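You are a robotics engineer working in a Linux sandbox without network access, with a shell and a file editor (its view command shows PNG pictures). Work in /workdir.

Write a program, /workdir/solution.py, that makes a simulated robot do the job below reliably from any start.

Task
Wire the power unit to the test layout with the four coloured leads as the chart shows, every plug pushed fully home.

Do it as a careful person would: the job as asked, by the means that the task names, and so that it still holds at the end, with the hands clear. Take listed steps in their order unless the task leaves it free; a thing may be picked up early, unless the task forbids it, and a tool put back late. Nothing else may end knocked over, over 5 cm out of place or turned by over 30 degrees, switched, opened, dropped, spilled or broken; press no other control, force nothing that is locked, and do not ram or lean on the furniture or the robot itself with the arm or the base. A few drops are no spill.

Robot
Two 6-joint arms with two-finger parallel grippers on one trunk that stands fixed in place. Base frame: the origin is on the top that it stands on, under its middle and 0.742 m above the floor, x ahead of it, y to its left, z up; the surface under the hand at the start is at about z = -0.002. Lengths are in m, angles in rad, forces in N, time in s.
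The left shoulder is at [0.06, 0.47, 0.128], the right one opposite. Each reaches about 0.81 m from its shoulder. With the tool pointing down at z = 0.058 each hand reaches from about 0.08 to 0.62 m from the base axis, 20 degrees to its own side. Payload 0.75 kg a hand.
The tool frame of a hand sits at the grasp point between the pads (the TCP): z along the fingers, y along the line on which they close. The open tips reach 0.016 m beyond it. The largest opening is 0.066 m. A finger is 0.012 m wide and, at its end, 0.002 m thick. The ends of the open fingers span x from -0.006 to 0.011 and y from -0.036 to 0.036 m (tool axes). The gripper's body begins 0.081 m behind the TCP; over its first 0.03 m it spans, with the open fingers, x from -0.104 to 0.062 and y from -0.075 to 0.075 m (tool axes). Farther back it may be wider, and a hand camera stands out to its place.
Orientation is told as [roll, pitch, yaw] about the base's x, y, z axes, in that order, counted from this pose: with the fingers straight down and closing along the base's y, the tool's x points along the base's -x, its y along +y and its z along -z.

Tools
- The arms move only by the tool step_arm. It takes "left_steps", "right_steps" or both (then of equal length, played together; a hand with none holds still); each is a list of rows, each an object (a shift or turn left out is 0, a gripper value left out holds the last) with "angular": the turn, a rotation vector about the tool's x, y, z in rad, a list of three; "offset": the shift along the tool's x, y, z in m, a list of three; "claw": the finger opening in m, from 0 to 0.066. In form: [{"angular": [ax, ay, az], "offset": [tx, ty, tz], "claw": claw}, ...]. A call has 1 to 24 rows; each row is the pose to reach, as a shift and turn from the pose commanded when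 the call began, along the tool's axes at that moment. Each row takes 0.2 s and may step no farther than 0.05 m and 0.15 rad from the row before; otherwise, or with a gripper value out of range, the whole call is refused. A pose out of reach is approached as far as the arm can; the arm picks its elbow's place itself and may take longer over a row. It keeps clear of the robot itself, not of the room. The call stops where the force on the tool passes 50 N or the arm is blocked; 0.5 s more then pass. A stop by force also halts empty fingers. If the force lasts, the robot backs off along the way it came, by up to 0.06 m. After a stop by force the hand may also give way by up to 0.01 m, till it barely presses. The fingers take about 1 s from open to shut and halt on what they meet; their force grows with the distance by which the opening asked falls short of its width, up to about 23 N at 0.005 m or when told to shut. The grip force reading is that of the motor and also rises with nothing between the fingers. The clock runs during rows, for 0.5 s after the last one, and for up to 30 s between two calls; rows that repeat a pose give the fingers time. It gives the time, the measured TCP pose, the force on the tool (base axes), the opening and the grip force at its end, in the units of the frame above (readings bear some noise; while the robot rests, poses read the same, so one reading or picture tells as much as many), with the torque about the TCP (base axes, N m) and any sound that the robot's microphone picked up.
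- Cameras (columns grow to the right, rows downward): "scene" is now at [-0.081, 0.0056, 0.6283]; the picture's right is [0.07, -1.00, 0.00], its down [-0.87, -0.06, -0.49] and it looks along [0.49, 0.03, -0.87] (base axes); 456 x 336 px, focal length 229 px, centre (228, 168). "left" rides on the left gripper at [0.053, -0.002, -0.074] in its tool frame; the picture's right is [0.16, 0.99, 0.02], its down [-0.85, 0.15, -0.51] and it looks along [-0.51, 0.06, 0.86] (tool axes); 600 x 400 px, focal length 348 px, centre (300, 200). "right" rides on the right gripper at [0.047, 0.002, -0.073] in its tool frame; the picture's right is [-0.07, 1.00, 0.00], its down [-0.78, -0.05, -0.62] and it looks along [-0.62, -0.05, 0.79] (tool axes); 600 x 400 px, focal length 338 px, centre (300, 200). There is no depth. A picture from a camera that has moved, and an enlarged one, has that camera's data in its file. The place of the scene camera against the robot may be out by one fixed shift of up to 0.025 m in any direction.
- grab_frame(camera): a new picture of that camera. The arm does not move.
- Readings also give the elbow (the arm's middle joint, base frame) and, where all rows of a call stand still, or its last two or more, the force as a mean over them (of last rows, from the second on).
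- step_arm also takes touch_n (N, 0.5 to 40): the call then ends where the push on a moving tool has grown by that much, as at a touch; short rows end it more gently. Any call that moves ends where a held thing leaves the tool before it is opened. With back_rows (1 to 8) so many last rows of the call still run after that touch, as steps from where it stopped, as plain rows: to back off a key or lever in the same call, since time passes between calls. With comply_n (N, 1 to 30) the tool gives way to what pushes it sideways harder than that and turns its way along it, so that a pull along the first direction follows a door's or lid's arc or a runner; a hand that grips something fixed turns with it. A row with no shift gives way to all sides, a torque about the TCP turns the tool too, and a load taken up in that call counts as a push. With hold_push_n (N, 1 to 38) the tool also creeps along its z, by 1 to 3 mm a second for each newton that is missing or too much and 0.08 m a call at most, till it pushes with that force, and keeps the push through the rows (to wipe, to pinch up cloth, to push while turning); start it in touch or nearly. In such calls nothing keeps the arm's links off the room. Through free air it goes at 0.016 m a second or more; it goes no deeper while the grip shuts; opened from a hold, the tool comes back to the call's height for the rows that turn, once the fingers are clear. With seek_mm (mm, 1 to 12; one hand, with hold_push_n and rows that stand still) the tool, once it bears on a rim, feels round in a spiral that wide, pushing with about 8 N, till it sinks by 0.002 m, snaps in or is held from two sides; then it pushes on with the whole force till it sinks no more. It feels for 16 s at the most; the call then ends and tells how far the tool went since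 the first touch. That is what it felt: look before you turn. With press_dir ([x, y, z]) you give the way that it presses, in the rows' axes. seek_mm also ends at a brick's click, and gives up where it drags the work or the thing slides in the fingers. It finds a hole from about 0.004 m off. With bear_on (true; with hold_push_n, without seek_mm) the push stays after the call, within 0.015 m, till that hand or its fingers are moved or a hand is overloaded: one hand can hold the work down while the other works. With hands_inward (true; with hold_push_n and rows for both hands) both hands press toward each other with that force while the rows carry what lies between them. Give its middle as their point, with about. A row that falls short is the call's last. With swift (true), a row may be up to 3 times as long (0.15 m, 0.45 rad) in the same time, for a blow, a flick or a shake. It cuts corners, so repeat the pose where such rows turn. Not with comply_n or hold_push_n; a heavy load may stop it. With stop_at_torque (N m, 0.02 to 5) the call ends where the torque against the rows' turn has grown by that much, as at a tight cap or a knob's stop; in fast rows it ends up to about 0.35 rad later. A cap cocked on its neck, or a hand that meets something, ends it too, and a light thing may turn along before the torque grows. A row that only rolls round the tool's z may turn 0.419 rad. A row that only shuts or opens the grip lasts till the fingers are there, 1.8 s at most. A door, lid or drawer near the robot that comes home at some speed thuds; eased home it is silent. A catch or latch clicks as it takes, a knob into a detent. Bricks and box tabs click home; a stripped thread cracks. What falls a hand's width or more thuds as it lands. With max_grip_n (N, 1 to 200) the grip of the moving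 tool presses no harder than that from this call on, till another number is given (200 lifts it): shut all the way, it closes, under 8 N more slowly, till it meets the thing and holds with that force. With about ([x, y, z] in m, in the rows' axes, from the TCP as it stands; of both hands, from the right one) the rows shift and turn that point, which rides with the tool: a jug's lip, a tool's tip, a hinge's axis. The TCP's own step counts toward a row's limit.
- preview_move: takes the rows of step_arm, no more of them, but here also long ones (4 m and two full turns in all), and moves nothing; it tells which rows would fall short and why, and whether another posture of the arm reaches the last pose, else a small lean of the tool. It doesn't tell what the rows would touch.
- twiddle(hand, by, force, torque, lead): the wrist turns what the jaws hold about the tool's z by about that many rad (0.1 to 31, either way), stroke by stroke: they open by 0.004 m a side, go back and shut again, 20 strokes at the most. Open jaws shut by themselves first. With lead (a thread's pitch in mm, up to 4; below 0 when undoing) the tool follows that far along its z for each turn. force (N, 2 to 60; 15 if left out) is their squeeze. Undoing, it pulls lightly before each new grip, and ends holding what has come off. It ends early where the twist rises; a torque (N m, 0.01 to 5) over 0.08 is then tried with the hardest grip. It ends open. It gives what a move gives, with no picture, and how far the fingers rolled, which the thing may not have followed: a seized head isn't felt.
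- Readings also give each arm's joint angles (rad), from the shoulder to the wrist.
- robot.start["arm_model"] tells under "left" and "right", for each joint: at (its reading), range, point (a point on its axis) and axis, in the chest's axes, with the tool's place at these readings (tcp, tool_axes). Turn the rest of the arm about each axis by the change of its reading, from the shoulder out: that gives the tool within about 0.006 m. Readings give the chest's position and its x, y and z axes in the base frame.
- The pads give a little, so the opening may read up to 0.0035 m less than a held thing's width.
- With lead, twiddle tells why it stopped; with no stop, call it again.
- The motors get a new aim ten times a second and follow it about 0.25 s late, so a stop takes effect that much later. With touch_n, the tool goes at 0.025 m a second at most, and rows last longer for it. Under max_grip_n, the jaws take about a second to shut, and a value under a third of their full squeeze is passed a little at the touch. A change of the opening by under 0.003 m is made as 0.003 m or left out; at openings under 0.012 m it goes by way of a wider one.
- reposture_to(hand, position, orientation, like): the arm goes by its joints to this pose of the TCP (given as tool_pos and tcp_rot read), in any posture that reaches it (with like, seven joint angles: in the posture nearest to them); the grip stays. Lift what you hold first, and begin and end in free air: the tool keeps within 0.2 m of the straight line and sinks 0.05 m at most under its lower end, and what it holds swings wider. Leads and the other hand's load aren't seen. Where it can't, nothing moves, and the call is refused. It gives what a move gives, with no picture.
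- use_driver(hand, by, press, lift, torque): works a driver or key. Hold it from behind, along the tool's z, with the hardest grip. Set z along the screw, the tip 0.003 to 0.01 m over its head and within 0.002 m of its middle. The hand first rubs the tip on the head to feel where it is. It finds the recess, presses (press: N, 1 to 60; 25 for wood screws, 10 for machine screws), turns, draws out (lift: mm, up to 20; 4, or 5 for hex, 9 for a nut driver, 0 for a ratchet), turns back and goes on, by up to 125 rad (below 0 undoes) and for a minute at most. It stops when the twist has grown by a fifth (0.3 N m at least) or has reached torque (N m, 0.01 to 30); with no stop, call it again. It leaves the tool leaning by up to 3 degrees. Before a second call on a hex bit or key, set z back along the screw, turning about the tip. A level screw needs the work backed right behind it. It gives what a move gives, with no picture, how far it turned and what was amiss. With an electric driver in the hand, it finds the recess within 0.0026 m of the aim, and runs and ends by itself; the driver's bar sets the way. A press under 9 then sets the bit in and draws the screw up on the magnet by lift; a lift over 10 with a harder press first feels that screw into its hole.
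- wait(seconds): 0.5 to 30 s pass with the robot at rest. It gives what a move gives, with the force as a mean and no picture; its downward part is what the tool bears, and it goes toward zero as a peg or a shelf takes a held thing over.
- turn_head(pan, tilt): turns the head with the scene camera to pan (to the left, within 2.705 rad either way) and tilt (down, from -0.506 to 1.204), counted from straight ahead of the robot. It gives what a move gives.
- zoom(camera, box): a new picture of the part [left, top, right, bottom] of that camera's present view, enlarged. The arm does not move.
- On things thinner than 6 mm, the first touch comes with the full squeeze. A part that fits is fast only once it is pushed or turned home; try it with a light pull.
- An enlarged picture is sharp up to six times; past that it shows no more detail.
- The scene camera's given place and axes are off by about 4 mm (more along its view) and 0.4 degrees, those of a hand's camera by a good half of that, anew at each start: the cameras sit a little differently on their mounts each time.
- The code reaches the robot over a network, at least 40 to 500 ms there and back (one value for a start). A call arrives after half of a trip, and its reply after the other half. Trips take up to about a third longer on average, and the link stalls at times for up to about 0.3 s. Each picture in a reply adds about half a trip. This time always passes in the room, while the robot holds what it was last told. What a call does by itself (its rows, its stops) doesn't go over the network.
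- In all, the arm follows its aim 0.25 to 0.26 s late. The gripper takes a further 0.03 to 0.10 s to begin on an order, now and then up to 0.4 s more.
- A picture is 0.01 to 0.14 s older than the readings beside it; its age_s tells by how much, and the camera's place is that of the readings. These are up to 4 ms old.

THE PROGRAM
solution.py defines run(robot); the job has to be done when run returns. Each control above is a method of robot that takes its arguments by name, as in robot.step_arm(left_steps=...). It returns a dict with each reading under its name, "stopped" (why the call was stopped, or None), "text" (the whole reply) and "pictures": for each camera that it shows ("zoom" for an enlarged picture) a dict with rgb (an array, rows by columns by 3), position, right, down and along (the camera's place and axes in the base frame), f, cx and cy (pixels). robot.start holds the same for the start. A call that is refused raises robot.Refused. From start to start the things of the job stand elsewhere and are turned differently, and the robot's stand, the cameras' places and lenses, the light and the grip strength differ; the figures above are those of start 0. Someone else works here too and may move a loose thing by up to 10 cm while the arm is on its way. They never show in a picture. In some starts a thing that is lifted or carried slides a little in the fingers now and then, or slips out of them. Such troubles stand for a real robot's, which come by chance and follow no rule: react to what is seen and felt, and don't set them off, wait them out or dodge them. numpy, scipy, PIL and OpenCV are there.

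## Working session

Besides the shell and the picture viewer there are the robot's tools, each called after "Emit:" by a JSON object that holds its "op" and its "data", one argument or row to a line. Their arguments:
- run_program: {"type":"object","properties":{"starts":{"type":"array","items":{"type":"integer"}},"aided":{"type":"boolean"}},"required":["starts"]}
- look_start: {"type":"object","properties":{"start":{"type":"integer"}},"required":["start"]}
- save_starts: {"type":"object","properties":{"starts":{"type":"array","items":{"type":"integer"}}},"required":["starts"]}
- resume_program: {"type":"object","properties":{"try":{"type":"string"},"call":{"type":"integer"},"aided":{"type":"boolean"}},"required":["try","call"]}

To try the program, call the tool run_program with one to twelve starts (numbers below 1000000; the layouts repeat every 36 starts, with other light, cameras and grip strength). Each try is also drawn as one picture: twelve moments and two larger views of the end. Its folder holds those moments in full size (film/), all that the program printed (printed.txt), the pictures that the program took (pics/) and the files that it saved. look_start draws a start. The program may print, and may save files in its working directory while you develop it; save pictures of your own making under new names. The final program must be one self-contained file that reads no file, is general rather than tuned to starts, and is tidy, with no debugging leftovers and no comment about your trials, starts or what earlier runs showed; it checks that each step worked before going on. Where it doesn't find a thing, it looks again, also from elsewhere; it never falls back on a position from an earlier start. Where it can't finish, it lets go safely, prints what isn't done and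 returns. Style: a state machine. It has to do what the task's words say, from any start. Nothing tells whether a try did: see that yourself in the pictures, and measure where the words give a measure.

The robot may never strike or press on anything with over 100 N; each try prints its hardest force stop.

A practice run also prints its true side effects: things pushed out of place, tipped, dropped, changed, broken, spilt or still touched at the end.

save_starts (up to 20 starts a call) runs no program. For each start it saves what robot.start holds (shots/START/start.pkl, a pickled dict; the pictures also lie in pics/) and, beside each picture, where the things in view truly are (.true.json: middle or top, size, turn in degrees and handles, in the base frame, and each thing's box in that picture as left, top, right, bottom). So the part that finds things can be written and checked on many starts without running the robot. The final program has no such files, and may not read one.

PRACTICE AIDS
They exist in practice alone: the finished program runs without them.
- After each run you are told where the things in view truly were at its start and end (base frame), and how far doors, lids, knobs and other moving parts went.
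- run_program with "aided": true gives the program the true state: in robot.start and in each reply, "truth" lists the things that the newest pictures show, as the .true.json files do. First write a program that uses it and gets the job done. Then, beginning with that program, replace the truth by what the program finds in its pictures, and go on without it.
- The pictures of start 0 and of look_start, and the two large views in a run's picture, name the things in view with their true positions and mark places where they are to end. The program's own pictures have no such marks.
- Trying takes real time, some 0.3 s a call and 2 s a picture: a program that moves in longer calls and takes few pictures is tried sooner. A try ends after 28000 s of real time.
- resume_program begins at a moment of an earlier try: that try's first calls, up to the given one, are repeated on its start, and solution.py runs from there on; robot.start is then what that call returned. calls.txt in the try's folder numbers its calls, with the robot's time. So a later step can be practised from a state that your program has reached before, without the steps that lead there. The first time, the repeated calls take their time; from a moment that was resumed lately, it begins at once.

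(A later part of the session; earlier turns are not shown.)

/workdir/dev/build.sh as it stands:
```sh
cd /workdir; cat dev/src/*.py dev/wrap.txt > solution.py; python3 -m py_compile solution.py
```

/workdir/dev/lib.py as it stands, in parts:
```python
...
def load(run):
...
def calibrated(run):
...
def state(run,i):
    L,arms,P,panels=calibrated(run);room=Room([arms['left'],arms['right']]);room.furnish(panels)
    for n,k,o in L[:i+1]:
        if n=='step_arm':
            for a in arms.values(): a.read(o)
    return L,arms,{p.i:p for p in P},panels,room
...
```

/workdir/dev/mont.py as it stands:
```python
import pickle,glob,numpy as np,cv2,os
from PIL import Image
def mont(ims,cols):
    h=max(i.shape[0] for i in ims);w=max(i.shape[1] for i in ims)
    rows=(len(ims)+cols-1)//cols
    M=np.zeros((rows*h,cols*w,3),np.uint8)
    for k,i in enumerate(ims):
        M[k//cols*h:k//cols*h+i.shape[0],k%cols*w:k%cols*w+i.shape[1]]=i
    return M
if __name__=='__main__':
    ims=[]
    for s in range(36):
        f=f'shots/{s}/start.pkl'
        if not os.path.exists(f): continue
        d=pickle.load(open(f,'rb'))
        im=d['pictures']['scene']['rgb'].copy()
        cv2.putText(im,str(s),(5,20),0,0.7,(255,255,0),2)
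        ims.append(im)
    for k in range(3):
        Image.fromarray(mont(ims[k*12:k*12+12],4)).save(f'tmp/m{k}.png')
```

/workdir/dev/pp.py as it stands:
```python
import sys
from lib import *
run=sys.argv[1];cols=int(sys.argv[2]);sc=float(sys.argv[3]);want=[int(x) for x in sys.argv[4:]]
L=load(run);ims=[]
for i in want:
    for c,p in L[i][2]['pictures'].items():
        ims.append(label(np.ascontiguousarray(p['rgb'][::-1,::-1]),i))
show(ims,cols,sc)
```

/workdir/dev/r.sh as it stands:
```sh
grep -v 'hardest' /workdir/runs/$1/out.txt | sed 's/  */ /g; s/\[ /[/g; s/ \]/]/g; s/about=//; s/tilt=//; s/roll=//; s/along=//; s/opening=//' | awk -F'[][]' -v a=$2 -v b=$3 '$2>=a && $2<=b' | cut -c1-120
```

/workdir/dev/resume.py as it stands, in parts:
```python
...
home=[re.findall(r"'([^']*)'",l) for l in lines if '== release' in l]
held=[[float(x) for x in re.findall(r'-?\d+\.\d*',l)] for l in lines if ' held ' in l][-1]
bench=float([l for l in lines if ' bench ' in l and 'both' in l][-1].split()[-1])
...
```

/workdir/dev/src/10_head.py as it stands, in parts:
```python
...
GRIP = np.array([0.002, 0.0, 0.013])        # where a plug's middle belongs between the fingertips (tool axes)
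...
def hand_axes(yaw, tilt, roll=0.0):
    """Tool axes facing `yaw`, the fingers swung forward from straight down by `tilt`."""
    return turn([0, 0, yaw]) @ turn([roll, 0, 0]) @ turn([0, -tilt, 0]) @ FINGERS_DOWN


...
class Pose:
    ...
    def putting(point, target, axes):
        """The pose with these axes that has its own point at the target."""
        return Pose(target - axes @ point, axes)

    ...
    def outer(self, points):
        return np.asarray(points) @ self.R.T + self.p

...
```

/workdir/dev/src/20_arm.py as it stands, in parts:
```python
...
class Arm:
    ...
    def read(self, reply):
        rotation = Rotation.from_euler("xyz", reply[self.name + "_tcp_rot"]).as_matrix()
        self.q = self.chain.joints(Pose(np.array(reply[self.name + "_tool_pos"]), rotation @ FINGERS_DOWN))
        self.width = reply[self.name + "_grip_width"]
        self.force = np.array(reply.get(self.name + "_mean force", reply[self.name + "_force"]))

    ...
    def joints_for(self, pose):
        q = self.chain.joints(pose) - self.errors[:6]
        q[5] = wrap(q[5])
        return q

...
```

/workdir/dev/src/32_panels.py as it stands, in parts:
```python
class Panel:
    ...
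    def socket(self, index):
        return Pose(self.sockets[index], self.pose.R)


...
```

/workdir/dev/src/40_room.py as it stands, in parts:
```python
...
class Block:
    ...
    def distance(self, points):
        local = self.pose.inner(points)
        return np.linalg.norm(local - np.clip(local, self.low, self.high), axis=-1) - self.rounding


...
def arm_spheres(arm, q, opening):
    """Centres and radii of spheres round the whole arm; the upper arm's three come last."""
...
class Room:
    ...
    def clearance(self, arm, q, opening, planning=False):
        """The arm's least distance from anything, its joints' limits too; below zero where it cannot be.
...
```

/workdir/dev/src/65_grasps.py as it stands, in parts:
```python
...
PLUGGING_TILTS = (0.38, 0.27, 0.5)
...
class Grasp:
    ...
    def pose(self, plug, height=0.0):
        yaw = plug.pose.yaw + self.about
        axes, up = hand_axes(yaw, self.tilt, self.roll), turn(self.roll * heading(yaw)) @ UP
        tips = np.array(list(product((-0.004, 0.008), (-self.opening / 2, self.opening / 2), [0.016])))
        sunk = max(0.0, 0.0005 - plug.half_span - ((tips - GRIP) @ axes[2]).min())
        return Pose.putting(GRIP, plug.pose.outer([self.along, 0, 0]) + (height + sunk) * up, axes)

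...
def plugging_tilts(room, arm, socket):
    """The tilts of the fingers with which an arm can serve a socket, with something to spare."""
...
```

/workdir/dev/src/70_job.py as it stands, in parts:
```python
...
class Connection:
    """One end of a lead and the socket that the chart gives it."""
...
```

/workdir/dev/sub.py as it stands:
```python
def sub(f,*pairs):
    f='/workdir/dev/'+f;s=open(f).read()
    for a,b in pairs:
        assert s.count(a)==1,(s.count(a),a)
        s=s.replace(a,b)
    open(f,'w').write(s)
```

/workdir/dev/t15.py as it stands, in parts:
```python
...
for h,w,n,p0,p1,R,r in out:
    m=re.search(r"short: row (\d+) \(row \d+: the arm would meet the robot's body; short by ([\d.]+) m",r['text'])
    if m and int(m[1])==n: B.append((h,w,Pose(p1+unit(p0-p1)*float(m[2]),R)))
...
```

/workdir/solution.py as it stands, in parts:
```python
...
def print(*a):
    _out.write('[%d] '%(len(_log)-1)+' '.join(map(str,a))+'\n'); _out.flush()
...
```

View /workdir/runs/026_start135/film.png

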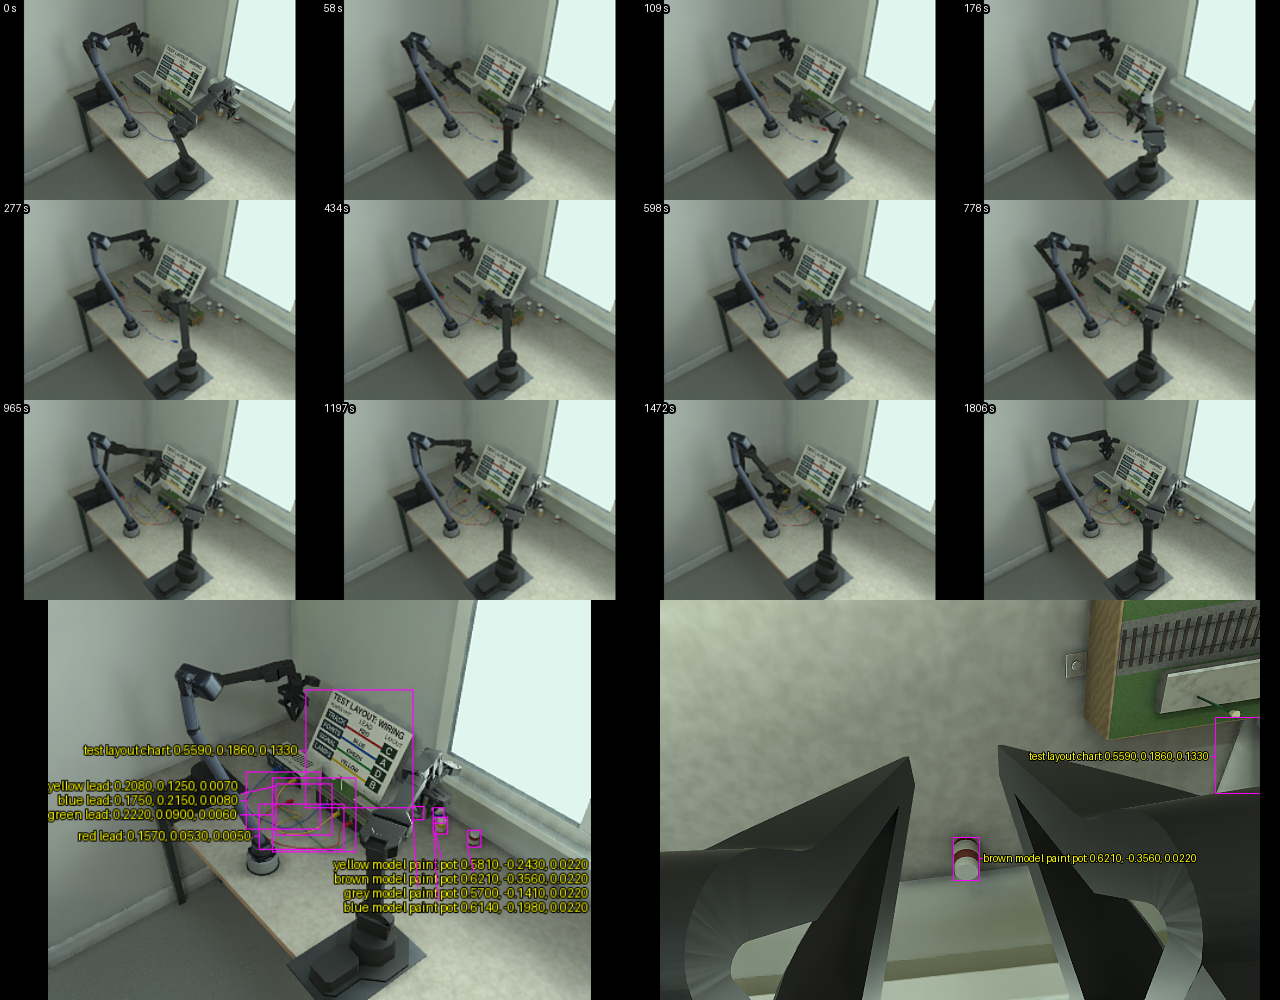

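```bash
cd /workdir/dev; python3 resume.py 026_start135 744 scan_bench red left "
    a=j.arm;rng=np.random.default_rng(1);R=[];feet=j.room.stands[1:3];rest=[j.room.stands[0]];j.room.furniture=[];j.room.plugs=[];j.room.stands=rest
    while len(R)<900:
        ang=rng.uniform(-1.9,0.5);p=np.array([0.06,0.47,j.room.bench])+rng.uniform(0.1,0.26)*heading(ang)+rng.choice([0.006,0.034,0.07,0.12])*UP
        g=Pose.putting(GRIP,p,hand_axes(rng.uniform(-3.14,3.14) if rng.random()<0.5 else ang+rng.normal(0,0.5),rng.uniform(-0.5,0.55),rng.normal(0,0.15)))
        q=a.joints_for(g)
        if j.room.clearance(a,q,0.012,True)<0.003: continue
        c,r=arm_spheres(a,q,0.012);d=min((b.distance(c[:-3])-r[:-3]).min() for b in feet)
        if not -0.075<d<0.005: continue
        g=a.chain.pose(q)
        rows=[{'offset':a.aim.inner(x.p).tolist(),'angular':turn_vector(a.aim.R.T@x.R).tolist()} for x in(g.shifted(0.08*heading(ang)+0.03*UP),g)]
        try: R.append((q,d,robot.r.preview_move(left_steps=rows)['text']))
        except robot.Refused: pass
    _pickle.dump(R,open('prev.pkl','wb'))"
```

```text
(no output)
```

Emit:
{"op": "resume_program", "data": {
  "try": "026_start135",
  "call": 744
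}}

```text
start 135: the program ran to its end; ended at 1270 s after 903 calls; force stops 0; side effects: wr red lead a is still touched; picture: runs/028_start135/film.png
truly, at the start (base frame, m): red lead middle [0.194, 0.063, -0.001]; red plug middle [0.287, -0.199, 0.003], turned 97.0 degrees; blue lead middle [0.089, 0.029, -0.001]; green lead middle [0.251, 0.214, -0.001]; yellow lead middle [0.261, 0.26, 0.0]; yellow plug middle [0.32, -0.02, 0.003], turned -157.0 degrees; test layout chart middle [0.559, 0.186, 0.133], turned -89.0 degrees
truly, at the end (base frame, m): red lead middle [0.157, 0.05, 0.015]; red plug middle [0.247, 0.202, 0.064], turned -24.0 degrees; blue lead middle [0.18, 0.196, 0.009]; blue plug middle [0.307, 0.373, 0.029], turned 130.0 degrees; blue plug middle [0.318, 0.082, 0.029], turned -36.0 degrees; green lead middle [0.223, 0.09, 0.006]; green plug middle [0.309, 0.323, 0.029], turned -16.0 degrees; yellow lead middle [0.19, 0.109, 0.009]; yellow plug middle [0.311, 0.271, 0.029], turned -3.0 degrees; yellow plug middle [0.32, 0.018, 0.029], turned -70.0 degrees; test layout chart middle [0.559, 0.186, 0.133], turned -89.0 degrees; yellow model paint pot middle [0.581, -0.243, 0.022], turned 19.0 degrees; brown model paint pot middle [0.621, -0.356, 0.022], turned -130.0 degrees; grey model paint pot middle [0.57, -0.141, 0.022], turned 85.0 degrees; blue model paint pot middle [0.614, -0.198, 0.022], turned -6.0 degrees
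```

```bash
cd /workdir/dev; cat > a_tmp.py <<'E'
from lib import *
import re,collections
L,arms,P,panels,room=state('026_start135',744);a=arms['left']
R=pickle.load(open('/workdir/runs/028_start135/prev.pkl','rb'))
print(collections.Counter(re.sub(r'[\d.]+ (m|rad)','#',t)[:90] for q,d,t in R).most_common(6))
R=[r for r in R if 'row 1' not in r[2] and 'rows 1' not in r[2]]
ok=np.array(['every' in t for q,d,t in R]);D=np.array([d for q,d,t in R])
for lo in np.arange(-0.075,0.005,0.01): m=(D>=lo)&(D<lo+0.01);print(round(lo,3),m.sum(),(~ok[m]).sum())
a.errors=np.zeros(12)
S=[arm_spheres(a,q,0.012) for q,d,t in R];C=np.array([c[:-3] for c,r in S])-[0.06,0.47,0];r=S[0][1][:-3]
# free envelope from passing poses: least radial distance by height and by sphere group
rad=np.hypot(C[...,0],C[...,1])
for z in np.arange(0,0.24,0.02):
    m=(C[...,2]>=z)&(C[...,2]<z+0.02)&ok[:,None]
    print(round(z,2),[round(float(np.where(m,rad-r,9)[:,g].min()),3) for g in(slice(0,20),slice(20,24),slice(24,25),slice(25,26),slice(26,30))], 'box',round(float(np.where(m,np.maximum(abs(C[...,0]),abs(C[...,1]))-r,9).min()),3))
F=[]
for k in np.nonzero(~ok)[0]:
    g=np.where(C[k,:,2]-r<0.17,rad[k]-r,9);i=g.argmin();F.append((round(g[i],3),i,C[k,i].round(3),re.findall(r'short by ([\d.]+)',R[k][2]),R[k][0].round(2)))
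for f in sorted(F,key=lambda f:-f[0])[:25]: print(*f)
E
python3 a_tmp.py
```

```text
[('every row is in reach', 494), ("left hand would fall short: row 2 (row 2: the arm would meet the robot's body; short by # ", 354), ('left hand would fall short: row 1, 2 (row 1: joint 6 at its end (1 is at the shoulder); sh', 52)]
-0.075 27 27
-0.065 63 63
-0.055 80 79
-0.045 104 77
-0.035 129 79
-0.025 112 23
-0.015 142 6
-0.005 191 0
0.0 [0.119, 9.0, 9.0, 9.0, 9.0] box 0.09
0.02 [0.115, 9.0, 9.0, 9.0, 9.0] box 0.086
0.04 [0.111, 9.0, 9.0, 0.113, 9.0] box 0.083
0.06 [0.105, 9.0, 0.127, 0.099, 9.0] box 0.072
0.08 [0.094, 0.158, 0.115, 0.08, 9.0] box 0.061
0.1 [0.083, 0.097, 0.105, 0.045, 9.0] box 0.036
0.12 [0.072, 0.082, 0.085, 0.025, 9.0] box 0.023
0.14 [0.064, 0.07, 0.062, 0.023, 9.0] box 0.021
0.16 [0.048, 0.037, 0.077, 0.028, 0.099] box 0.019
0.18 [0.042, 0.008, 0.029, -0.004, 0.072] box -0.006
0.2 [0.072, 0.02, 0.022, 0.013, 0.062] box 0.011
0.22 [9.0, 0.005, 0.026, 0.056, 0.035] box 0.003
0.108 21 [0.12  0.068 0.108] ['0.007'] [-0.85 -0.13  2.68  0.73  0.82 -2.13]
0.107 21 [ 0.132 -0.037  0.096] ['0.01'] [ 0.24 -0.27  2.75  0.65  0.63 -2.78]
0.102 24 [ 0.092 -0.103  0.157] ['0.009'] [ 0.44 -0.25  2.59 -0.05  1.18 -2.18]
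0.102 25 [0.082 0.099 0.091] ['0.009'] [-0.73 -0.02  2.59  0.23  1.11 -1.1 ]
0.102 21 [0.086 0.1   0.113] ['0.015'] [-0.96 -0.11  2.63  0.45  0.96 -2.27]
0.101 21 [ 0.121 -0.05   0.117] ['0.008'] [ 0.25 -0.29  2.7  -0.25  0.83 -0.64]
0.101 25 [ 0.119 -0.045  0.174] ['0.009'] [ 0.71 -0.32  2.52 -0.1   1.37 -0.72]
0.1 20 [ 0.078 -0.104  0.115] ['0.004'] [ 1.39 -0.18  2.74 -0.8   0.82  1.94]
0.1 20 [-0.045 -0.122  0.115] ['0.015'] [ 1.83 -0.3   2.7  -0.32  0.81  2.53]
0.099 20 [0.11  0.066 0.104] ['0.022'] [-0.43 -0.3   2.74  0.41  0.81  0.26]
0.098 25 [0.123 0.018 0.109] ['0.011'] [-0.53 -0.23  2.67  0.12  0.95  0.51]
0.098 20 [ 0.126 -0.017  0.118] ['0.008'] [ 0.18 -0.33  2.71  0.01  0.65  1.46]
0.097 25 [ 0.008 -0.123  0.173] ['0.006'] [ 1.73 -0.27  2.49 -0.01  1.4  -0.6 ]
0.097 25 [ 0.121 -0.017  0.091] ['0.004'] [-0.01 -0.3   2.71 -0.31  0.88  1.06]
0.095 20 [ 0.116 -0.046  0.118] ['0.007'] [ 0.29 -0.26  2.69 -0.29  0.89  2.46]
0.094 20 [ 0.103 -0.07   0.103] ['0.021'] [ 0.49 -0.27  2.74  0.57  0.7   0.72]
0.094 24 [ 0.114 -0.064  0.102] ['0.015'] [ 0.36 -0.3   2.72 -0.35  0.5  -2.34]
0.093 21 [0.114 0.046 0.109] ['0.015'] [-0.24 -0.37  2.77 -0.35  0.53 -1.28]
0.092 26 [ 0.125 -0.066  0.199] ['0.005'] [ 0.48 -0.36  2.81  0.59  0.57  1.55]
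0.092 19 [ 0.096 -0.062  0.139] ['0.014'] [ 0.46 -0.44  2.6   0.23  1.33 -2.74]
0.092 21 [ 0.087 -0.086  0.115] ['0.014'] [ 0.74 -0.35  2.73  0.16  0.63 -1.77]
0.091 21 [0.12  0.007 0.141] ['0.02'] [ 0.07 -0.27  2.64  0.25  1.18 -2.52]
0.09 25 [0.116 0.008 0.112] ['0.016'] [ 0.4  -0.19  2.68 -0.23  1.02 -0.57]
0.09 21 [0.111 0.046 0.111] ['0.019'] [-0.07 -0.38  2.8  -0.5   0.57 -1.43]
0.089 21 [ 0.113 -0.037  0.105] ['0.029'] [ 0.24 -0.21  2.71 -0.41  0.97 -0.36]
```

```bash
cd /workdir/dev; cat > a_tmp.py <<'E'
from lib import *
L,arms,P,panels,room=state('026_start135',744);a=arms['left']
R=pickle.load(open('/workdir/runs/028_start135/prev.pkl','rb'))
R=[r for r in R if 'row 1' not in r[2] and 'rows 1' not in r[2]]
ok=np.array(['every' in t for q,d,t in R])
S=[arm_spheres(a,q,0.012) for q,d,t in R];C=np.array([c[:-3] for c,r in S]);r=S[0][1][:-3];so=panels[0].socket(0)
for z in(0.06,0.045,0.035,0.025):
    room.stands[1].high=(0.068,0.06,z)
    D=np.min([(b.distance(C)-r).min(1) for b in room.stands[1:3]],0)
    print(z,np.sort(D[~ok])[-6:].round(3),plugging_tilts(room,a,so),[round(room.clearance(a,a.joints_for(Pose.putting(GRIP,so.outer([-0.042,0,0]),hand_axes(so.yaw,t))),0.012,True),3) for t in(0.27,0.33,0.38,0.45)])
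E
python3 a_tmp.py
```

```text
0.06 [-0.015 -0.014 -0.013 -0.011 -0.009 -0.008] [] [np.float64(-0.003), np.float64(-0.01), np.float64(-0.016), np.float64(-0.023)]
0.045 [-0.008 -0.008 -0.008 -0.005  0.     0.001] [0.27] [np.float64(0.006), np.float64(-0.0), np.float64(-0.006), np.float64(-0.014)]
0.035 [-0.004 -0.004 -0.003  0.002  0.005  0.009] [0.27] [np.float64(0.014), np.float64(0.007), np.float64(0.001), np.float64(-0.006)]
0.025 [0.002 0.002 0.003 0.007 0.011 0.014] [0.38, 0.27] [np.float64(0.022), np.float64(0.015), np.float64(0.009), np.float64(0.001)]
```

```bash
cd /workdir/dev; python3 -c "
from sub import sub
sub('src/40_room.py',('(0.068, 0.06, 0.06), 0.06)','(0.068, 0.06, 0.04), 0.06)'))
sub('src/70_job.py',('''                connections.append(Connection(colour, name, socket, arm.side, arm, server, tilts or PLUGGING_TILTS))''','''                tilts = tilts or [min(PLUGGING_TILTS)]
                connections.append(Connection(colour, name, socket, arm.side, arm, server, tilts))'''))"
sh r.sh 026_start136 195 362 | grep -v -e '==' -e 'settle.*' -e push | head -70; sh r.sh 026_start139 454 466; sh r.sh 026_start135 996 1007;  sh r.sh 026_start136 350 361
```

```text
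[195] spot red [0.306 -0.355 0.003] red [309.5 -350.8 5.6] ypr [-58.5 -0.3 27.] w 12.49 m 0.33
[196] spot blue [0.181 -0.345 0.003] blue [180.6 -343.7 3.8] ypr [-99.9 -0.2 0.4] w 12.62 m 1.00
[197] spot yellow [0.325 -0.261 0.003] yellow [325.1 -255.2 3.8] ypr [-94.1 -0.1 -2.2] w 12.70 m 0.84
[200] spot red [0.305 -0.351 0.003] red [305.3 -351.2 2.4] ypr [-82.4 -1.3 3.9] w 12.02 m 0.83
[201] spot yellow [0.326 -0.253 0.003] yellow [325.2 -254.4 4.] ypr [-94.1 0. -2.6] w 12.70 m 0.80
[204] spot red [0.307 -0.355 0.003] red [308.3 -358.8 5.9] ypr [-158.8 0.1 -28.6] w 12.60 m 0.17
[205] spot yellow [0.326 -0.253 0.003] yellow [325.5 -253.9 4.] ypr [-94.3 -0.5 -2.6] w 12.72 m 0.43
[208] spot red [0.311 -0.352 0.003] red [310. -349.4 4.2] ypr [71.8 0.1 0.3] w 12.81 m 0.45
[209] spot yellow [0.327 -0.253 0.003] yellow [324.8 -255. 4.1] ypr [-93.8 0.1 -2.8] w 12.76 m 0.93
[211] option red Grasp(0, 0.38, 0, -0.002, 0.027, crowded=False)
[211] option blue Grasp(0, 0.38, 0, -0.002, 0.027, crowded=False)
[211] option yellow Grasp(0, 0.38, 0.25, -0.002, 0.021, crowded=False)
[214] seen yellow [325.3 -254.1 4.2] ypr [-94.3 0. -0.5] w 12.73 m 0.89
[214] option red Grasp(0, 0.38, 0, -0.002, 0.027, crowded=False)
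[214] option blue Grasp(0, 0.38, 0, -0.002, 0.027, crowded=False)
[214] option yellow None
[217] seen red [305.2 -356. 7.7] ypr [121.1 0.8 38.] w 12.91 m 0.31
[217] approach: the red plug is no longer where it was
[222] spot blue [0.18 -0.344 0.003] blue [180.4 -343.3 3.8] ypr [-100.1 0.2 -0.6] w 12.62 m 1.00
[223] spot yellow [0.325 -0.26 0.003] yellow [324.9 -254.7 3.8] ypr [-94.2 0.1 -1.4] w 12.65 m 0.66
[226] spot red [0.304 -0.35 0.003] red [303.7 -350.9 4.3] ypr [-73. 0.2 -27.1] w 11.89 m 0.69
[227] spot yellow [0.326 -0.251 0.003] yellow [325.2 -254.3 4.] ypr [-94. -0.1 -2.] w 12.70 m 0.76
[232] spot red [0.309 -0.352 0.003] red [307.2 -349.4 5.8] ypr [79.8 -0.4 26.1] w 12.60 m 0.47
[233] spot yellow [0.326 -0.253 0.003] yellow [324.9 -254.6 4.1] ypr [-94. -0. -4.5] w 12.74 m 0.94
[235] option red Grasp(0, 0.38, 0, -0.002, 0.027, crowded=False)
[235] option blue Grasp(0, 0.38, 0, -0.002, 0.027, crowded=False)
[235] option yellow Grasp(0, 0.38, 0.25, -0.002, 0.021, crowded=False)
[238] seen yellow [325.1 -253.8 4.2] ypr [-94.4 -0.1 -0.3] w 12.72 m 0.88
[238] option red Grasp(0, 0.38, 0, -0.002, 0.027, crowded=False)
[238] option blue Grasp(0, 0.38, 0, -0.002, 0.027, crowded=False)
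[238] option yellow None
[241] seen red [302.4 -350.3 4.6] ypr [-66.3 1.2 29.4] w 12.38 m 0.42
[241] approach: the red plug is no longer where it was
[246] spot blue [0.18 -0.345 0.003] blue [180.5 -343.6 3.8] ypr [-99.9 -0.6 0.1] w 12.61 m 1.00
[247] spot yellow [0.327 -0.239 0.003] None
[250] spot red [0.304 -0.352 0.003] red [304.3 -351.1 4.1] ypr [-78.1 0.9 28.2] w 11.82 m 0.64
[251] spot yellow [0.326 -0.253 0.003] yellow [324.7 -254.6 5.8] ypr [-93.9 0. 34.6] w 12.55 m 0.91
[254] spot red [0.305 -0.346 0.003] red [304. -348. 6.6] ypr [-82.1 -0.6 17.1] w 12.87 m 0.87
[257] spot red [0.31 -0.353 0.003] red [309.9 -350. 3.9] ypr [74.8 -0.2 1.2] w 12.68 m 0.43
[259] option red None
[259] option blue Grasp(0, 0.38, 0, -0.002, 0.027, crowded=False)
[259] option yellow Grasp(0, 0.38, 0.25, -0.002, 0.021, crowded=False)
[262] seen yellow [325.1 -253.9 4.1] ypr [-94.3 0.2 -0.6] w 12.71 m 0.89
[262] option red None
[262] option blue Grasp(0, 0.38, 0, -0.002, 0.027, crowded=False)
[262] option yellow None
[265] seen blue [181.2 -342.6 3.7] ypr [-100.1 0.3 -0.4] w 12.58 m 1.00
[267] seen blue [181.3 -342.7 3.8] ypr [-100.1 -0.5 -0.2] w 12.61 m 1.00
[267] both blue [181.3 -342.4 4.1] ypr [-100.1 -0.4 -0.4] w 12.55 m 1.00 bench -0.0025
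[272] shut 0.0112 [0.82 0.16 3.97]
[274] held blue [2.5 0. -1.3] ypr [-0.1 21.2 0.5] w 12.58 m 0.95 0.0112
[279] held blue [2.2 -0.1 -0.9] ypr [-1.2 22. -0.7] w 12.58 m 0.97 0.0112
[279] hole 0.95 [0. -0.1 -0.5]
[295] held blue [2.6 -0.2 -2.] ypr [-0.8 19.5 0.6] w 12.58 m 0.97 0.0112
[295] PUSHED 0 True [-0.6 0.3 0.3] 0.6
[299] seat blue [-0.2 -0.2 0.1] 1.0
[303] spot red [0.306 -0.354 0.003] None
[304] spot yellow [0.325 -0.26 0.003] yellow [324.9 -255.1 4.1] ypr [-94.1 0. -1.5] w 12.69 m 0.90
[307] spot red [0.305 -0.35 0.003] red [304.7 -350.3 3.4] ypr [-82.1 -0.8 3.5] w 12.33 m 0.84
[308] spot yellow [0.326 -0.25 0.003] yellow [325.2 -254.1 4.3] ypr [-94.2 -0.5 -1.9] w 12.70 m 0.79
[313] spot red [0.31 -0.351 0.003] red [309.2 -349.5 4.2] ypr [75.5 0. 0.7] w 12.66 m 0.51
[314] spot yellow [0.326 -0.253 0.003] yellow [324.5 -255. 4.4] ypr [-94.4 -0.7 -3.4] w 12.76 m 0.94
[317] spot yellow [0.351 -0.096 0.003] None
[318] spot yellow [0.35 0.071 0.003] yellow [352.8 64.6 7.1] ypr [-80.8 0.7 -27.8] w 12.93 m 0.29
[318] option red None
[318] option yellow None
[318] drag [0.326 -0.1939 0.0148] [0.1973 -0.2472 0.0417]
[328] shut 0.0019 [-2.13 -1.7 8.98]
[338] spot yellow [0.209 -0.303 0.003] yellow [209.7 -303.3 4.4] ypr [-83.1 0.1 0.4] w 12.74 m 1.00
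[341] spot red [0.305 -0.356 0.003] red [304.9 -355.8 4.3] ypr [-73.6 -0.7 -27.2] w 11.78 m 0.66
[454] spot blue [0.204 0.082 0.002] blue [202.6 83.4 3.9] ypr [115.2 -0.9 6.] w 13.15 m 0.55
[454] == choose left ('blue', 'test layout')
[454] option blue None
[454] option blue None
[454] == drag_clear left ('blue', 'test layout')
[454] drag [0.1842 0.1085 0.0142] [0.1511 0.1523 0.0407]
[458] settle [0. -1.3 1.3] [0. -0. 0.] 0.5
[459] settle [1.6 -1. 0.8] [-0. 0. 1.] 0.2
[460] settle [-0.3 -2.8 2.2] [-0. 1. 0.] 0.7
[461] settle [0.5 0.6 0.2] [-0. 1. 0.] 0.4
[462] settle [-0.8 0.4 -1.5] [-0. 1. 1.] 0.6
[463] settle [-0.7 0.9 -3.1] [1. 3. 7.] 0.5
[465] shut 0.0 [-1.35 0.98 6.01]
[465] drag_clear: the fingers did not close on the blue cord
[465] == let_go left ('blue', 'test layout')
[996] == choose left ('red', 'power unit')
[996] option red None
[996] == drag_clear left ('red', 'power unit')
[996] drag [0.1785 0.194 0.0135] [0.0871 0.1969 0.0407]
[1000] settle [0.5 -0.8 0.1] [0. -0. 1.] 0.2
[1001] settle [0.4 -1.2 1.1] [-0. 0. 1.] 0.4
[1002] settle [0.1 -0.3 -1.4] [-0. 0. 1.] 0.2
[1003] settle [-1. 1.9 -0.5] [0. -0. 1.] 0.5
[1004] settle [-0.8 1.6 -1.2] [-1. -0. 5.] 0.3
[1006] shut 0.0005 [-1.1 2.62 9.85]
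[1006] drag_clear: the fingers did not close on the red cord
[1006] == let_go left ('red', 'power unit')
[350] == choose right ('yellow', 'test layout')
[350] option red None
[350] option yellow Grasp(0, 0.38, 0, -0.002, 0.027, crowded=False)
[350] == drag_clear right ('red', 'test layout')
[350] drag [0.3147 -0.3177 0.0148] [0.2869 -0.181 0.042]
[354] settle [0.1 -0.2 -0.6] [0. 0. 1.] 0.2
[355] settle [0.5 0.4 0.1] [0. 0. 1.] 0.4
[356] settle [-0.4 -0.7 -0.6] [-0. 0. 1.] 0.1
[357] settle [0.2 -0.7 -0.1] [-0. 1. 1.] 0.1
[358] settle [0.2 -0.4 -1.8] [-2. -0. 8.] 0.3
[360] shut 0.0 [-0.33 -0.18 10.54]
[360] drag_clear: the fingers did not close on the red cord
[360] == let_go right ('red', 'test layout')
```

```bash
cd /workdir/dev; python3 pp.py 026_start136 3 0.8 195 208 217 241 341 254; cp ../tmp/m.png ../tmp/m1.png; cat > a_tmp.py <<'E'
from lib import *
import re
# all drags: height of lowest fingertip, roll/tilt, result
for f in sorted(glob.glob('/workdir/runs/02[356]_*/out.txt')):
    run=f.split('/')[3];T=open(f).read().split('\n');D=[]
    for i,l in enumerate(T):
        if '   drag [' in l:
            s=next((x for x in T[i:i+14] if ' shut ' in x),None)
            if s: D.append((int(s[1:s.index(']')]),float(s.split()[2]),[float(x) for x in re.findall(r'-?\d+\.\d*',l)][:3],[x for x in T[:i] if ' bench ' in x][-1:] ))
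    if not D: continue
    L,arms,P,panels=calibrated(run)
    for c,w,p,b in D:
        a=arms['left' if 'left_steps' in L[c][1] else 'right'];a.read(L[c][2]);R=a.pose.R
        bench=float(b[0].split()[-1]) if b else panels[0].pose.p[2]-0.034
        print(run,c,a.name[0],'w',w,'roll %.2f tilt %.2f'%(np.arcsin(R[2,1]),np.arcsin(R[2,0])),'z %.1f'%((a.pose.outer(GRIP)[2]-bench)*1000),'off',((a.pose.p-p)@R*1000).round(1),'F',a.force.round(0))
E
python3 a_tmp.py
```

```text
023_start72 619 l w 0.002 roll -0.01 tilt 0.01 z 4.4 off [ 0.4 -2.1 -0.1] F [-1.  1.  8.]
023_start72 648 l w 0.0017 roll -0.01 tilt -0.00 z 4.6 off [ 0.3 -1.2 -0.3] F [-1.  1.  9.]
023_start72 678 l w 0.0017 roll -0.01 tilt 0.00 z 5.2 off [-0.6 -1.9 -0.9] F [0. 1. 7.]
023_start80 504 l w 0.0017 roll -0.01 tilt -0.20 z 3.7 off [ 0.4 -5.6  0.7] F [ 3.  4. 14.]
023_start80 533 l w 0.0022 roll -0.01 tilt 0.01 z 3.0 off [ 0.  -1.1  1.5] F [-1.  1. 11.]
023_start88 453 l w 0.0019 roll -0.00 tilt -0.00 z 3.1 off [ 1.  -0.4  0.9] F [-3.  1.  9.]
023_start88 482 l w 0.0016 roll 0.00 tilt 0.00 z 3.3 off [-0.1  0.1  0.8] F [-1.  3. 10.]
023_start91 449 l w 0.0017 roll -0.00 tilt -0.00 z 3.1 off [-0.1 -1.2  0.9] F [-1.  1. 13.]
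025_start101 99 r w 0.0019 roll -0.25 tilt -0.44 z 7.9 off [-2.3 -0.2 -2.8] F [-2. -2.  4.]
025_start106 312 l w 0.0023 roll 0.25 tilt -0.00 z 3.9 off [-1.1 -1.9 -0.3] F [-4.  1.  9.]
025_start106 456 l w 0.0016 roll -0.00 tilt -0.01 z 2.4 off [-0.7 -5.3  1.4] F [-1. -2.  3.]
025_start106 546 l w 0.0014 roll -0.00 tilt -0.00 z 2.8 off [0.  1.5 0.7] F [-1.  2.  8.]
025_start73 621 l w 0.0017 roll 0.45 tilt -0.40 z 6.5 off [-2.6  0.1 -1.7] F [ 1. -2.  5.]
025_start76 534 l w 0.0024 roll 0.00 tilt -0.20 z 3.4 off [0.3 0.7 0.4] F [-2.  0. 11.]
025_start84 444 l w 0.0024 roll -0.24 tilt 0.44 z 7.8 off [ 2.   1.2 -3.4] F [ 3.  1. 10.]
025_start84 539 l w 0.0016 roll 0.00 tilt -0.00 z 4.7 off [-0.5 -0.1 -0.7] F [1. 1. 7.]
025_start84 670 l w 0.002 roll 0.00 tilt -0.46 z 7.3 off [-2.  -0.  -2.6] F [ 0.  2. 12.]
025_start84 699 l w 0.0008 roll 0.00 tilt -0.00 z 4.0 off [-0.1 -0.2 -0. ] F [-2.  2. 11.]
025_start84 726 l w 0.0012 roll 0.00 tilt -0.01 z 4.3 off [ 0.5  1.6 -0.3] F [-1.  7. 15.]
025_start84 756 l w 0.0 roll 0.00 tilt 0.00 z 4.1 off [ 0.4  1.2 -0.1] F [-1.  3.  8.]
025_start84 837 l w 0.0016 roll 0.00 tilt 0.00 z 4.1 off [ 0.1 -0.4  0.2] F [-0.  1.  9.]
025_start84 909 l w 0.0012 roll 0.00 tilt -0.00 z 3.7 off [-0.6  1.1  0.6] F [ 0.  5. 12.]
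025_start86 472 l w 0.0024 roll -0.00 tilt -0.45 z 5.4 off [-1.  -1.6 -1. ] F [ 1. -1.  7.]
025_start86 503 l w 0.0019 roll -0.00 tilt 0.00 z 2.8 off [0.5 0.4 1.3] F [-3.  2. 13.]
025_start86 532 l w 0.0017 roll -0.00 tilt 0.00 z 3.0 off [-0.2  0.9  1.1] F [-1.  3. 13.]
025_start93 480 l w 0.0023 roll -0.00 tilt -0.45 z 6.4 off [-2.  -2.7 -1.5] F [ 2. -3.  6.]
026_start109 620 l w 0.0019 roll 0.24 tilt -0.43 z 6.4 off [-2.1 -1.7 -2.4] F [ 3. -2.  7.]
026_start112 570 l w 0.0014 roll 0.00 tilt 0.00 z 3.0 off [1.3 3.4 0.7] F [-3.  2. 12.]
026_start120 422 l w 0.0014 roll 0.44 tilt -0.18 z 6.6 off [-0.5 -0.3 -2.8] F [ 0. -1.  3.]
026_start120 505 l w 0.0025 roll 0.00 tilt -0.45 z 6.8 off [-0.7  1.1 -2.7] F [-1.  0.  7.]
026_start126 541 l w 0.002 roll 0.00 tilt -0.02 z 2.6 off [-0.   0.9  1.3] F [0. 1. 6.]
026_start132 308 r w 0.003 roll 0.25 tilt 0.01 z 5.1 off [ 1.9  0.8 -1.4] F [-1. -0.  3.]
026_start132 605 l w 0.0021 roll -0.00 tilt -0.00 z 3.5 off [-0.   0.5  0.5] F [-2.  2. 11.]
026_start134 120 r w 0.0026 roll 0.45 tilt -0.17 z 5.4 off [-0.3  0.1 -1.9] F [-4. -4.  6.]
026_start135 121 r w 0.0015 roll 0.45 tilt -0.01 z 5.5 off [ 0.7 -0.9 -2.2] F [-4. -7.  8.]
026_start135 268 r w 0.002 roll -0.00 tilt -0.00 z 4.0 off [ 0.2 -4.5  0.5] F [-4. -5. 11.]
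026_start135 382 r w 0.0015 roll 0.00 tilt -0.00 z 3.6 off [0.8 1.3 0.6] F [-2. -4. 11.]
026_start135 600 l w 0.0027 roll -0.00 tilt -0.20 z 3.9 off [ 0.6  0.5 -0.2] F [-1.  1. 14.]
026_start135 773 l w 0.0018 roll 0.00 tilt 0.00 z 3.6 off [-0.3  0.6  0.4] F [-2.  2. 10.]
026_start135 800 l w 0.0015 roll -0.00 tilt -0.45 z 6.5 off [-1.1  0.6 -2.3] F [-1.  2.  8.]
026_start135 888 l w 0.0018 roll 0.00 tilt 0.00 z 3.1 off [-0.5  1.9  0.9] F [-1.  3.  9.]
026_start135 916 l w 0.0015 roll -0.00 tilt -0.00 z 3.0 off [-1.   0.1  1. ] F [-1.  4. 12.]
026_start135 1006 l w 0.0005 roll 0.00 tilt 0.00 z 3.1 off [-0.8  0.3  0.9] F [-1.  3. 10.]
026_start135 1124 l w 0.0005 roll 0.00 tilt 0.00 z 2.8 off [-0.2  0.6  1.2] F [-1.  0.  7.]
026_start136 328 r w 0.0019 roll 0.00 tilt 0.00 z 4.8 off [-0.1  1.5 -0.5] F [-2. -2.  9.]
026_start136 360 r w 0.0 roll 0.00 tilt -0.01 z 4.3 off [ 0.4 -1.9 -0.1] F [-0. -0. 11.]
026_start139 465 l w 0.0 roll -0.01 tilt -0.01 z 3.0 off [-0.7 -3.9  1. ] F [-1.  1.  6.]
026_start139 496 l w 0.0 roll -0.01 tilt -0.00 z 2.9 off [ 0.7 -2.7  1.1] F [-3. -1.  5.]
026_start139 529 l w 0.0023 roll 0.01 tilt -0.46 z 6.1 off [-1.7  1.  -1.6] F [-4.  1.  8.]
026_start139 713 l w 0.0023 roll 0.01 tilt -0.45 z 6.1 off [-1.3  2.9 -1.6] F [-6. -0. 19.]
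026_start140 286 r w 0.0022 roll 0.45 tilt 0.18 z 5.6 off [ 0.7  0.1 -1.5] F [1. 1. 3.]
026_start140 318 r w 0.0019 roll -0.00 tilt -0.01 z 3.2 off [-1.  -1.   0.8] F [ 1. -4. 17.]
```

View /workdir/tmp/m1.png

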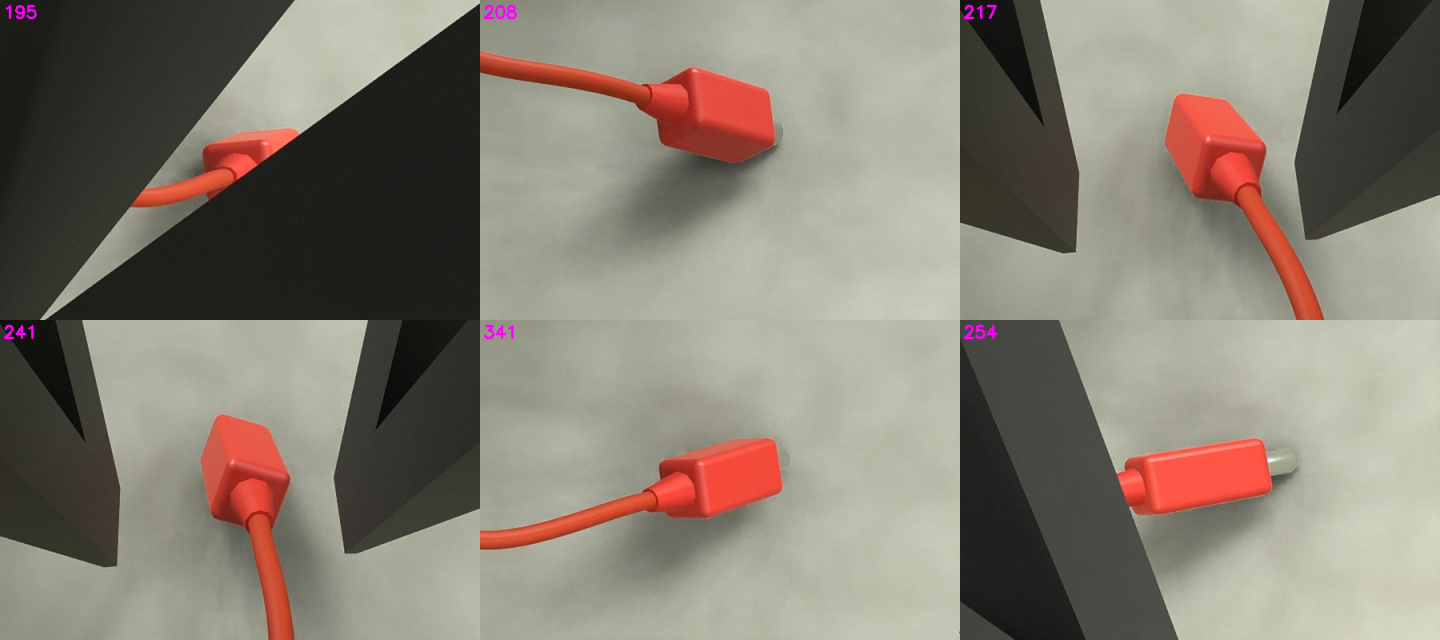

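```bash
cd /workdir/dev; sh r.sh 026_start139 556 601; sh r.sh 026_start132 240 282
```

```text
[556] settle [0.4 1.2 -0.4] [-1. 1. 0.] 0.7
[557] settle [-0.6 1. -1.5] [0. -0. 1.] 0.3
[558] settle [-0.4 -0. 0.9] [0. -1. 1.] 0.2
[559] shut 0.0119 [-0.17 -0.42 2.14]
[561] held blue [2.8 0.3 -1.4] ypr [0. 21.4 0.2] w 13.04 m 0.90 0.0119
[561] == carry left ('blue', 'power unit')
[563] == line_up left ('blue', 'power unit')
[565] settle [0. -2. 0.3] [-1. 1. -0.] 0.6
[566] held blue [2.5 0.3 -0.7] ypr [0.2 21. 0.4] w 13.04 m 0.82 0.0119
[566] hole 0.94 [-0. -0.3 -0.8]
[566] == enter left ('blue', 'power unit')
[567] settle [0.2 1.3 -0.1] [-1. 0. -0.] 0.6
[568] settle [-0. -1.7 0.8] [-1. 0. 0.] 0.3
[569] settle [-0.2 0.1 0.3] [-2. 1. -1.] 0.4
[570] settle [-0.2 -1.1 -1.4] [-1. 1. 0.] 0.4
[571] settle [0.3 -0.4 0.2] [-1. 0. 0.] 0.4
[572] settle [1.1 2.3 1.2] [-3. 1. 1.] 0.3
[572] == push_home left ('blue', 'power unit')
[573] push (4, 0.001) [0.3 -2.2 -1.2] [-8. 1. 2.] 
[574] push (6, 0.001) [0.2 -2.2 -1.3] [-12. 1. 4.] 
[575] push (8, 0.001) [0.3 -2.1 -1.3] [-15. 0. 4.] 
[576] push (10, 0.001) [0.3 -2.1 -1.3] [-17. 0. 2.] 
[577] push (12, 0.001) [0.3 -2. -1.3] [-22. 1. 2.] 
[578] push (12, 0.004) [0.4 -2. -1.6] [-21. 1. 4.] 
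[580] held blue [2.5 0.3 -1.] ypr [-0.1 19.5 -0.1] w 13.04 m 0.85 0.0119
[580] PUSHED 0 False [-9.1 -3.4 -1.8] 0.5
[581] settle [-1.6 -1.1 -1.5] [2. -1. -1.] 0.3
[582] settle [-0.5 0.5 0.7] [2. -0. -0.] 0.8
[583] settle [-1.5 -1.6 -0.4] [2. -0. -1.] 0.3
[583] == line_up left ('blue', 'power unit')
[585] settle [-1.9 3.9 -2.1] [-1. 0. 0.] 0.8
[586] held blue [2.6 0.3 -1.] ypr [-0.1 19.4 -0.4] w 13.04 m 0.85 0.0119
[586] hole 0.93 [0. 0. -0.8]
[586] == enter left ('blue', 'power unit')
[587] settle [1.5 0.3 1.] [-2. 1. 0.] 0.1
[588] settle [0.5 0.4 -0.] [-2. -0. -0.] 0.5
[589] settle [-0.1 1.4 -0.5] [-2. 0. -0.] 0.4
[590] settle [-0.6 -1.5 -0.1] [-2. 1. -0.] 0.5
[591] settle [-0.1 -0. -0.4] [-2. 0. -1.] 0.2
[591] == push_home left ('blue', 'power unit')
[592] push (4, 0.001) [2.5 0. 0.1] [-5. -0. 3.] 
[593] push (6, 0.001) [3.9 0. 0.2] [-8. -0. 2.] 
[594] push (8, 0.001) [4.6 -0.1 0.3] [-11. 0. 3.] 
[595] push (10, 0.001) [5.4 -0.2 0.2] [-13. 0. 4.] 
[596] push (12, 0.001) [7.7 -0. 0.3] [-13. -1. -1.] 
[597] push (12, 0.004) [10.2 -0.1 -0.3] [-18. 0. 3.] snap
[598] push (12, 0.004) [10.4 -0. -0.6] [-24. 2. 7.] snap
[600] held blue [2.2 0.3 -0.7] ypr [-0.3 17.5 -0.3] w 13.04 m 0.86 0.0119
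[600] PUSHED 1 True [0.9 -0.3 0.] 0.5
[600] == release left ('blue', 'power unit')
[241] seen blue [138.2 -146.8 6.5] ypr [-64.7 -0.2 -0.8] w 12.42 m 1.00
[241] both blue [138.4 -147.5 5.7] ypr [-64.6 -0.6 -0.9] w 12.51 m 1.00 bench 0.0005
[241] == pick_up right ('blue', 'test layout')
[242] settle [-0. -1.8 -1.8] [-0. -2. -0.] 0.4
[243] settle [0.1 0.4 -0.6] [-0. -2. 0.] 0.5
[244] settle [0.4 -0.4 -0.4] [0. 0. 1.] 0.1
[245] settle [-0.1 0.1 -0.3] [0. 0. 3.] 0.6
[246] shut 0.0114 [-1.96 -1.42 7.99]
[248] held blue [3.2 -0.2 -2.1] ypr [0.2 20.6 1.2] w 12.48 m 0.94 0.0114
[248] == carry right ('blue', 'test layout')
[250] == line_up right ('blue', 'test layout')
[252] settle [2.5 0.2 0.7] [-2. -5. -0.] 0.4
[253] held blue [2.9 -0.2 -1.4] ypr [-0.9 19.9 -0.6] w 12.48 m 0.86 0.0114
[253] hole 0.96 [-0. 0.2 0.1]
[253] == enter right ('blue', 'test layout')
[254] settle [1. -0.3 0.5] [-1. -2. 0.] 0.3
[255] settle [1.4 0.6 -1.4] [-2. -5. -0.] 0.3
[256] settle [-0.2 -3.8 3.4] [0. 0. 0.] 1.2
[257] settle [-0.2 2. -3.2] [-1. -3. -0.] 0.4
[258] settle [-0.7 0. -2.2] [-2. -3. -0.] 0.2
[259] settle [1.6 -0.8 -0.3] [-2. -4. -0.] 0.3
[259] == push_home right ('blue', 'test layout')
[260] push (4, 0.001) [1.9 -2.7 -8.9] [-4. 0. -0.] 
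[262] held blue [2.8 -0.2 -1.3] ypr [-1.1 20.6 -0.9] w 12.48 m 0.87 0.0114
[262] PUSHED 0 False [-6.9 -1.5 -2.1] -0.9
[263] settle [1.1 2.5 10.9] [2. 4. -0.] 1.3
[264] settle [-0.3 -0.9 2.] [1. 3. -0.] 0.6
[265] settle [-0.1 -0.4 -6.9] [-1. -2. -1.] 0.9
[265] == line_up right ('blue', 'test layout')
[267] settle [-0.2 1.2 2.4] [1. 4. -1.] 0.4
[268] held blue [2.8 -0.2 -1.2] ypr [-1. 20. -1.] w 12.48 m 0.86 0.0114
[268] hole 0.96 [-0. 0.5 0.]
[268] == enter right ('blue', 'test layout')
[269] settle [-0.4 -1.1 -3.8] [2. 5. -0.] 1.6
[270] settle [3.3 0.2 -4.] [-1. -2. -0.] 1.2
[271] settle [-0.5 0.4 -4.4] [-2. -5. -0.] 0.5
[272] settle [-2.2 -1.9 -5.8] [-1. -2. -0.] 1.3
[273] settle [-1.5 -0.8 -3.2] [-0. 0. 0.] 0.6
[274] settle [1.7 1.2 0.7] [-2. -5. 0.] 0.5
[274] == push_home right ('blue', 'test layout')
[275] push (4, 0.001) [3.1 -0.9 0.1] [-3. 2. 1.] 
[276] push (6, 0.001) [5.3 -0.8 0.2] [-5. 3. 1.] 
[277] push (8, 0.001) [6.8 -1. 0.1] [-8. 1. 1.] 
[278] push (10, 0.001) [10.7 -1. -0.4] [-9. 5. 6.] snap
[279] push (10, 0.001) [10.8 -1. -0.2] [-11. 0. -1.] snap
[281] held blue [2.7 -0.2 -1.2] ypr [-0.6 20.1 -1.2] w 12.48 m 0.87 0.0114
[281] PUSHED 1 True [1.8 -0.6 -0.4] -0.9
[281] == release right ('blue', 'test layout')
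```

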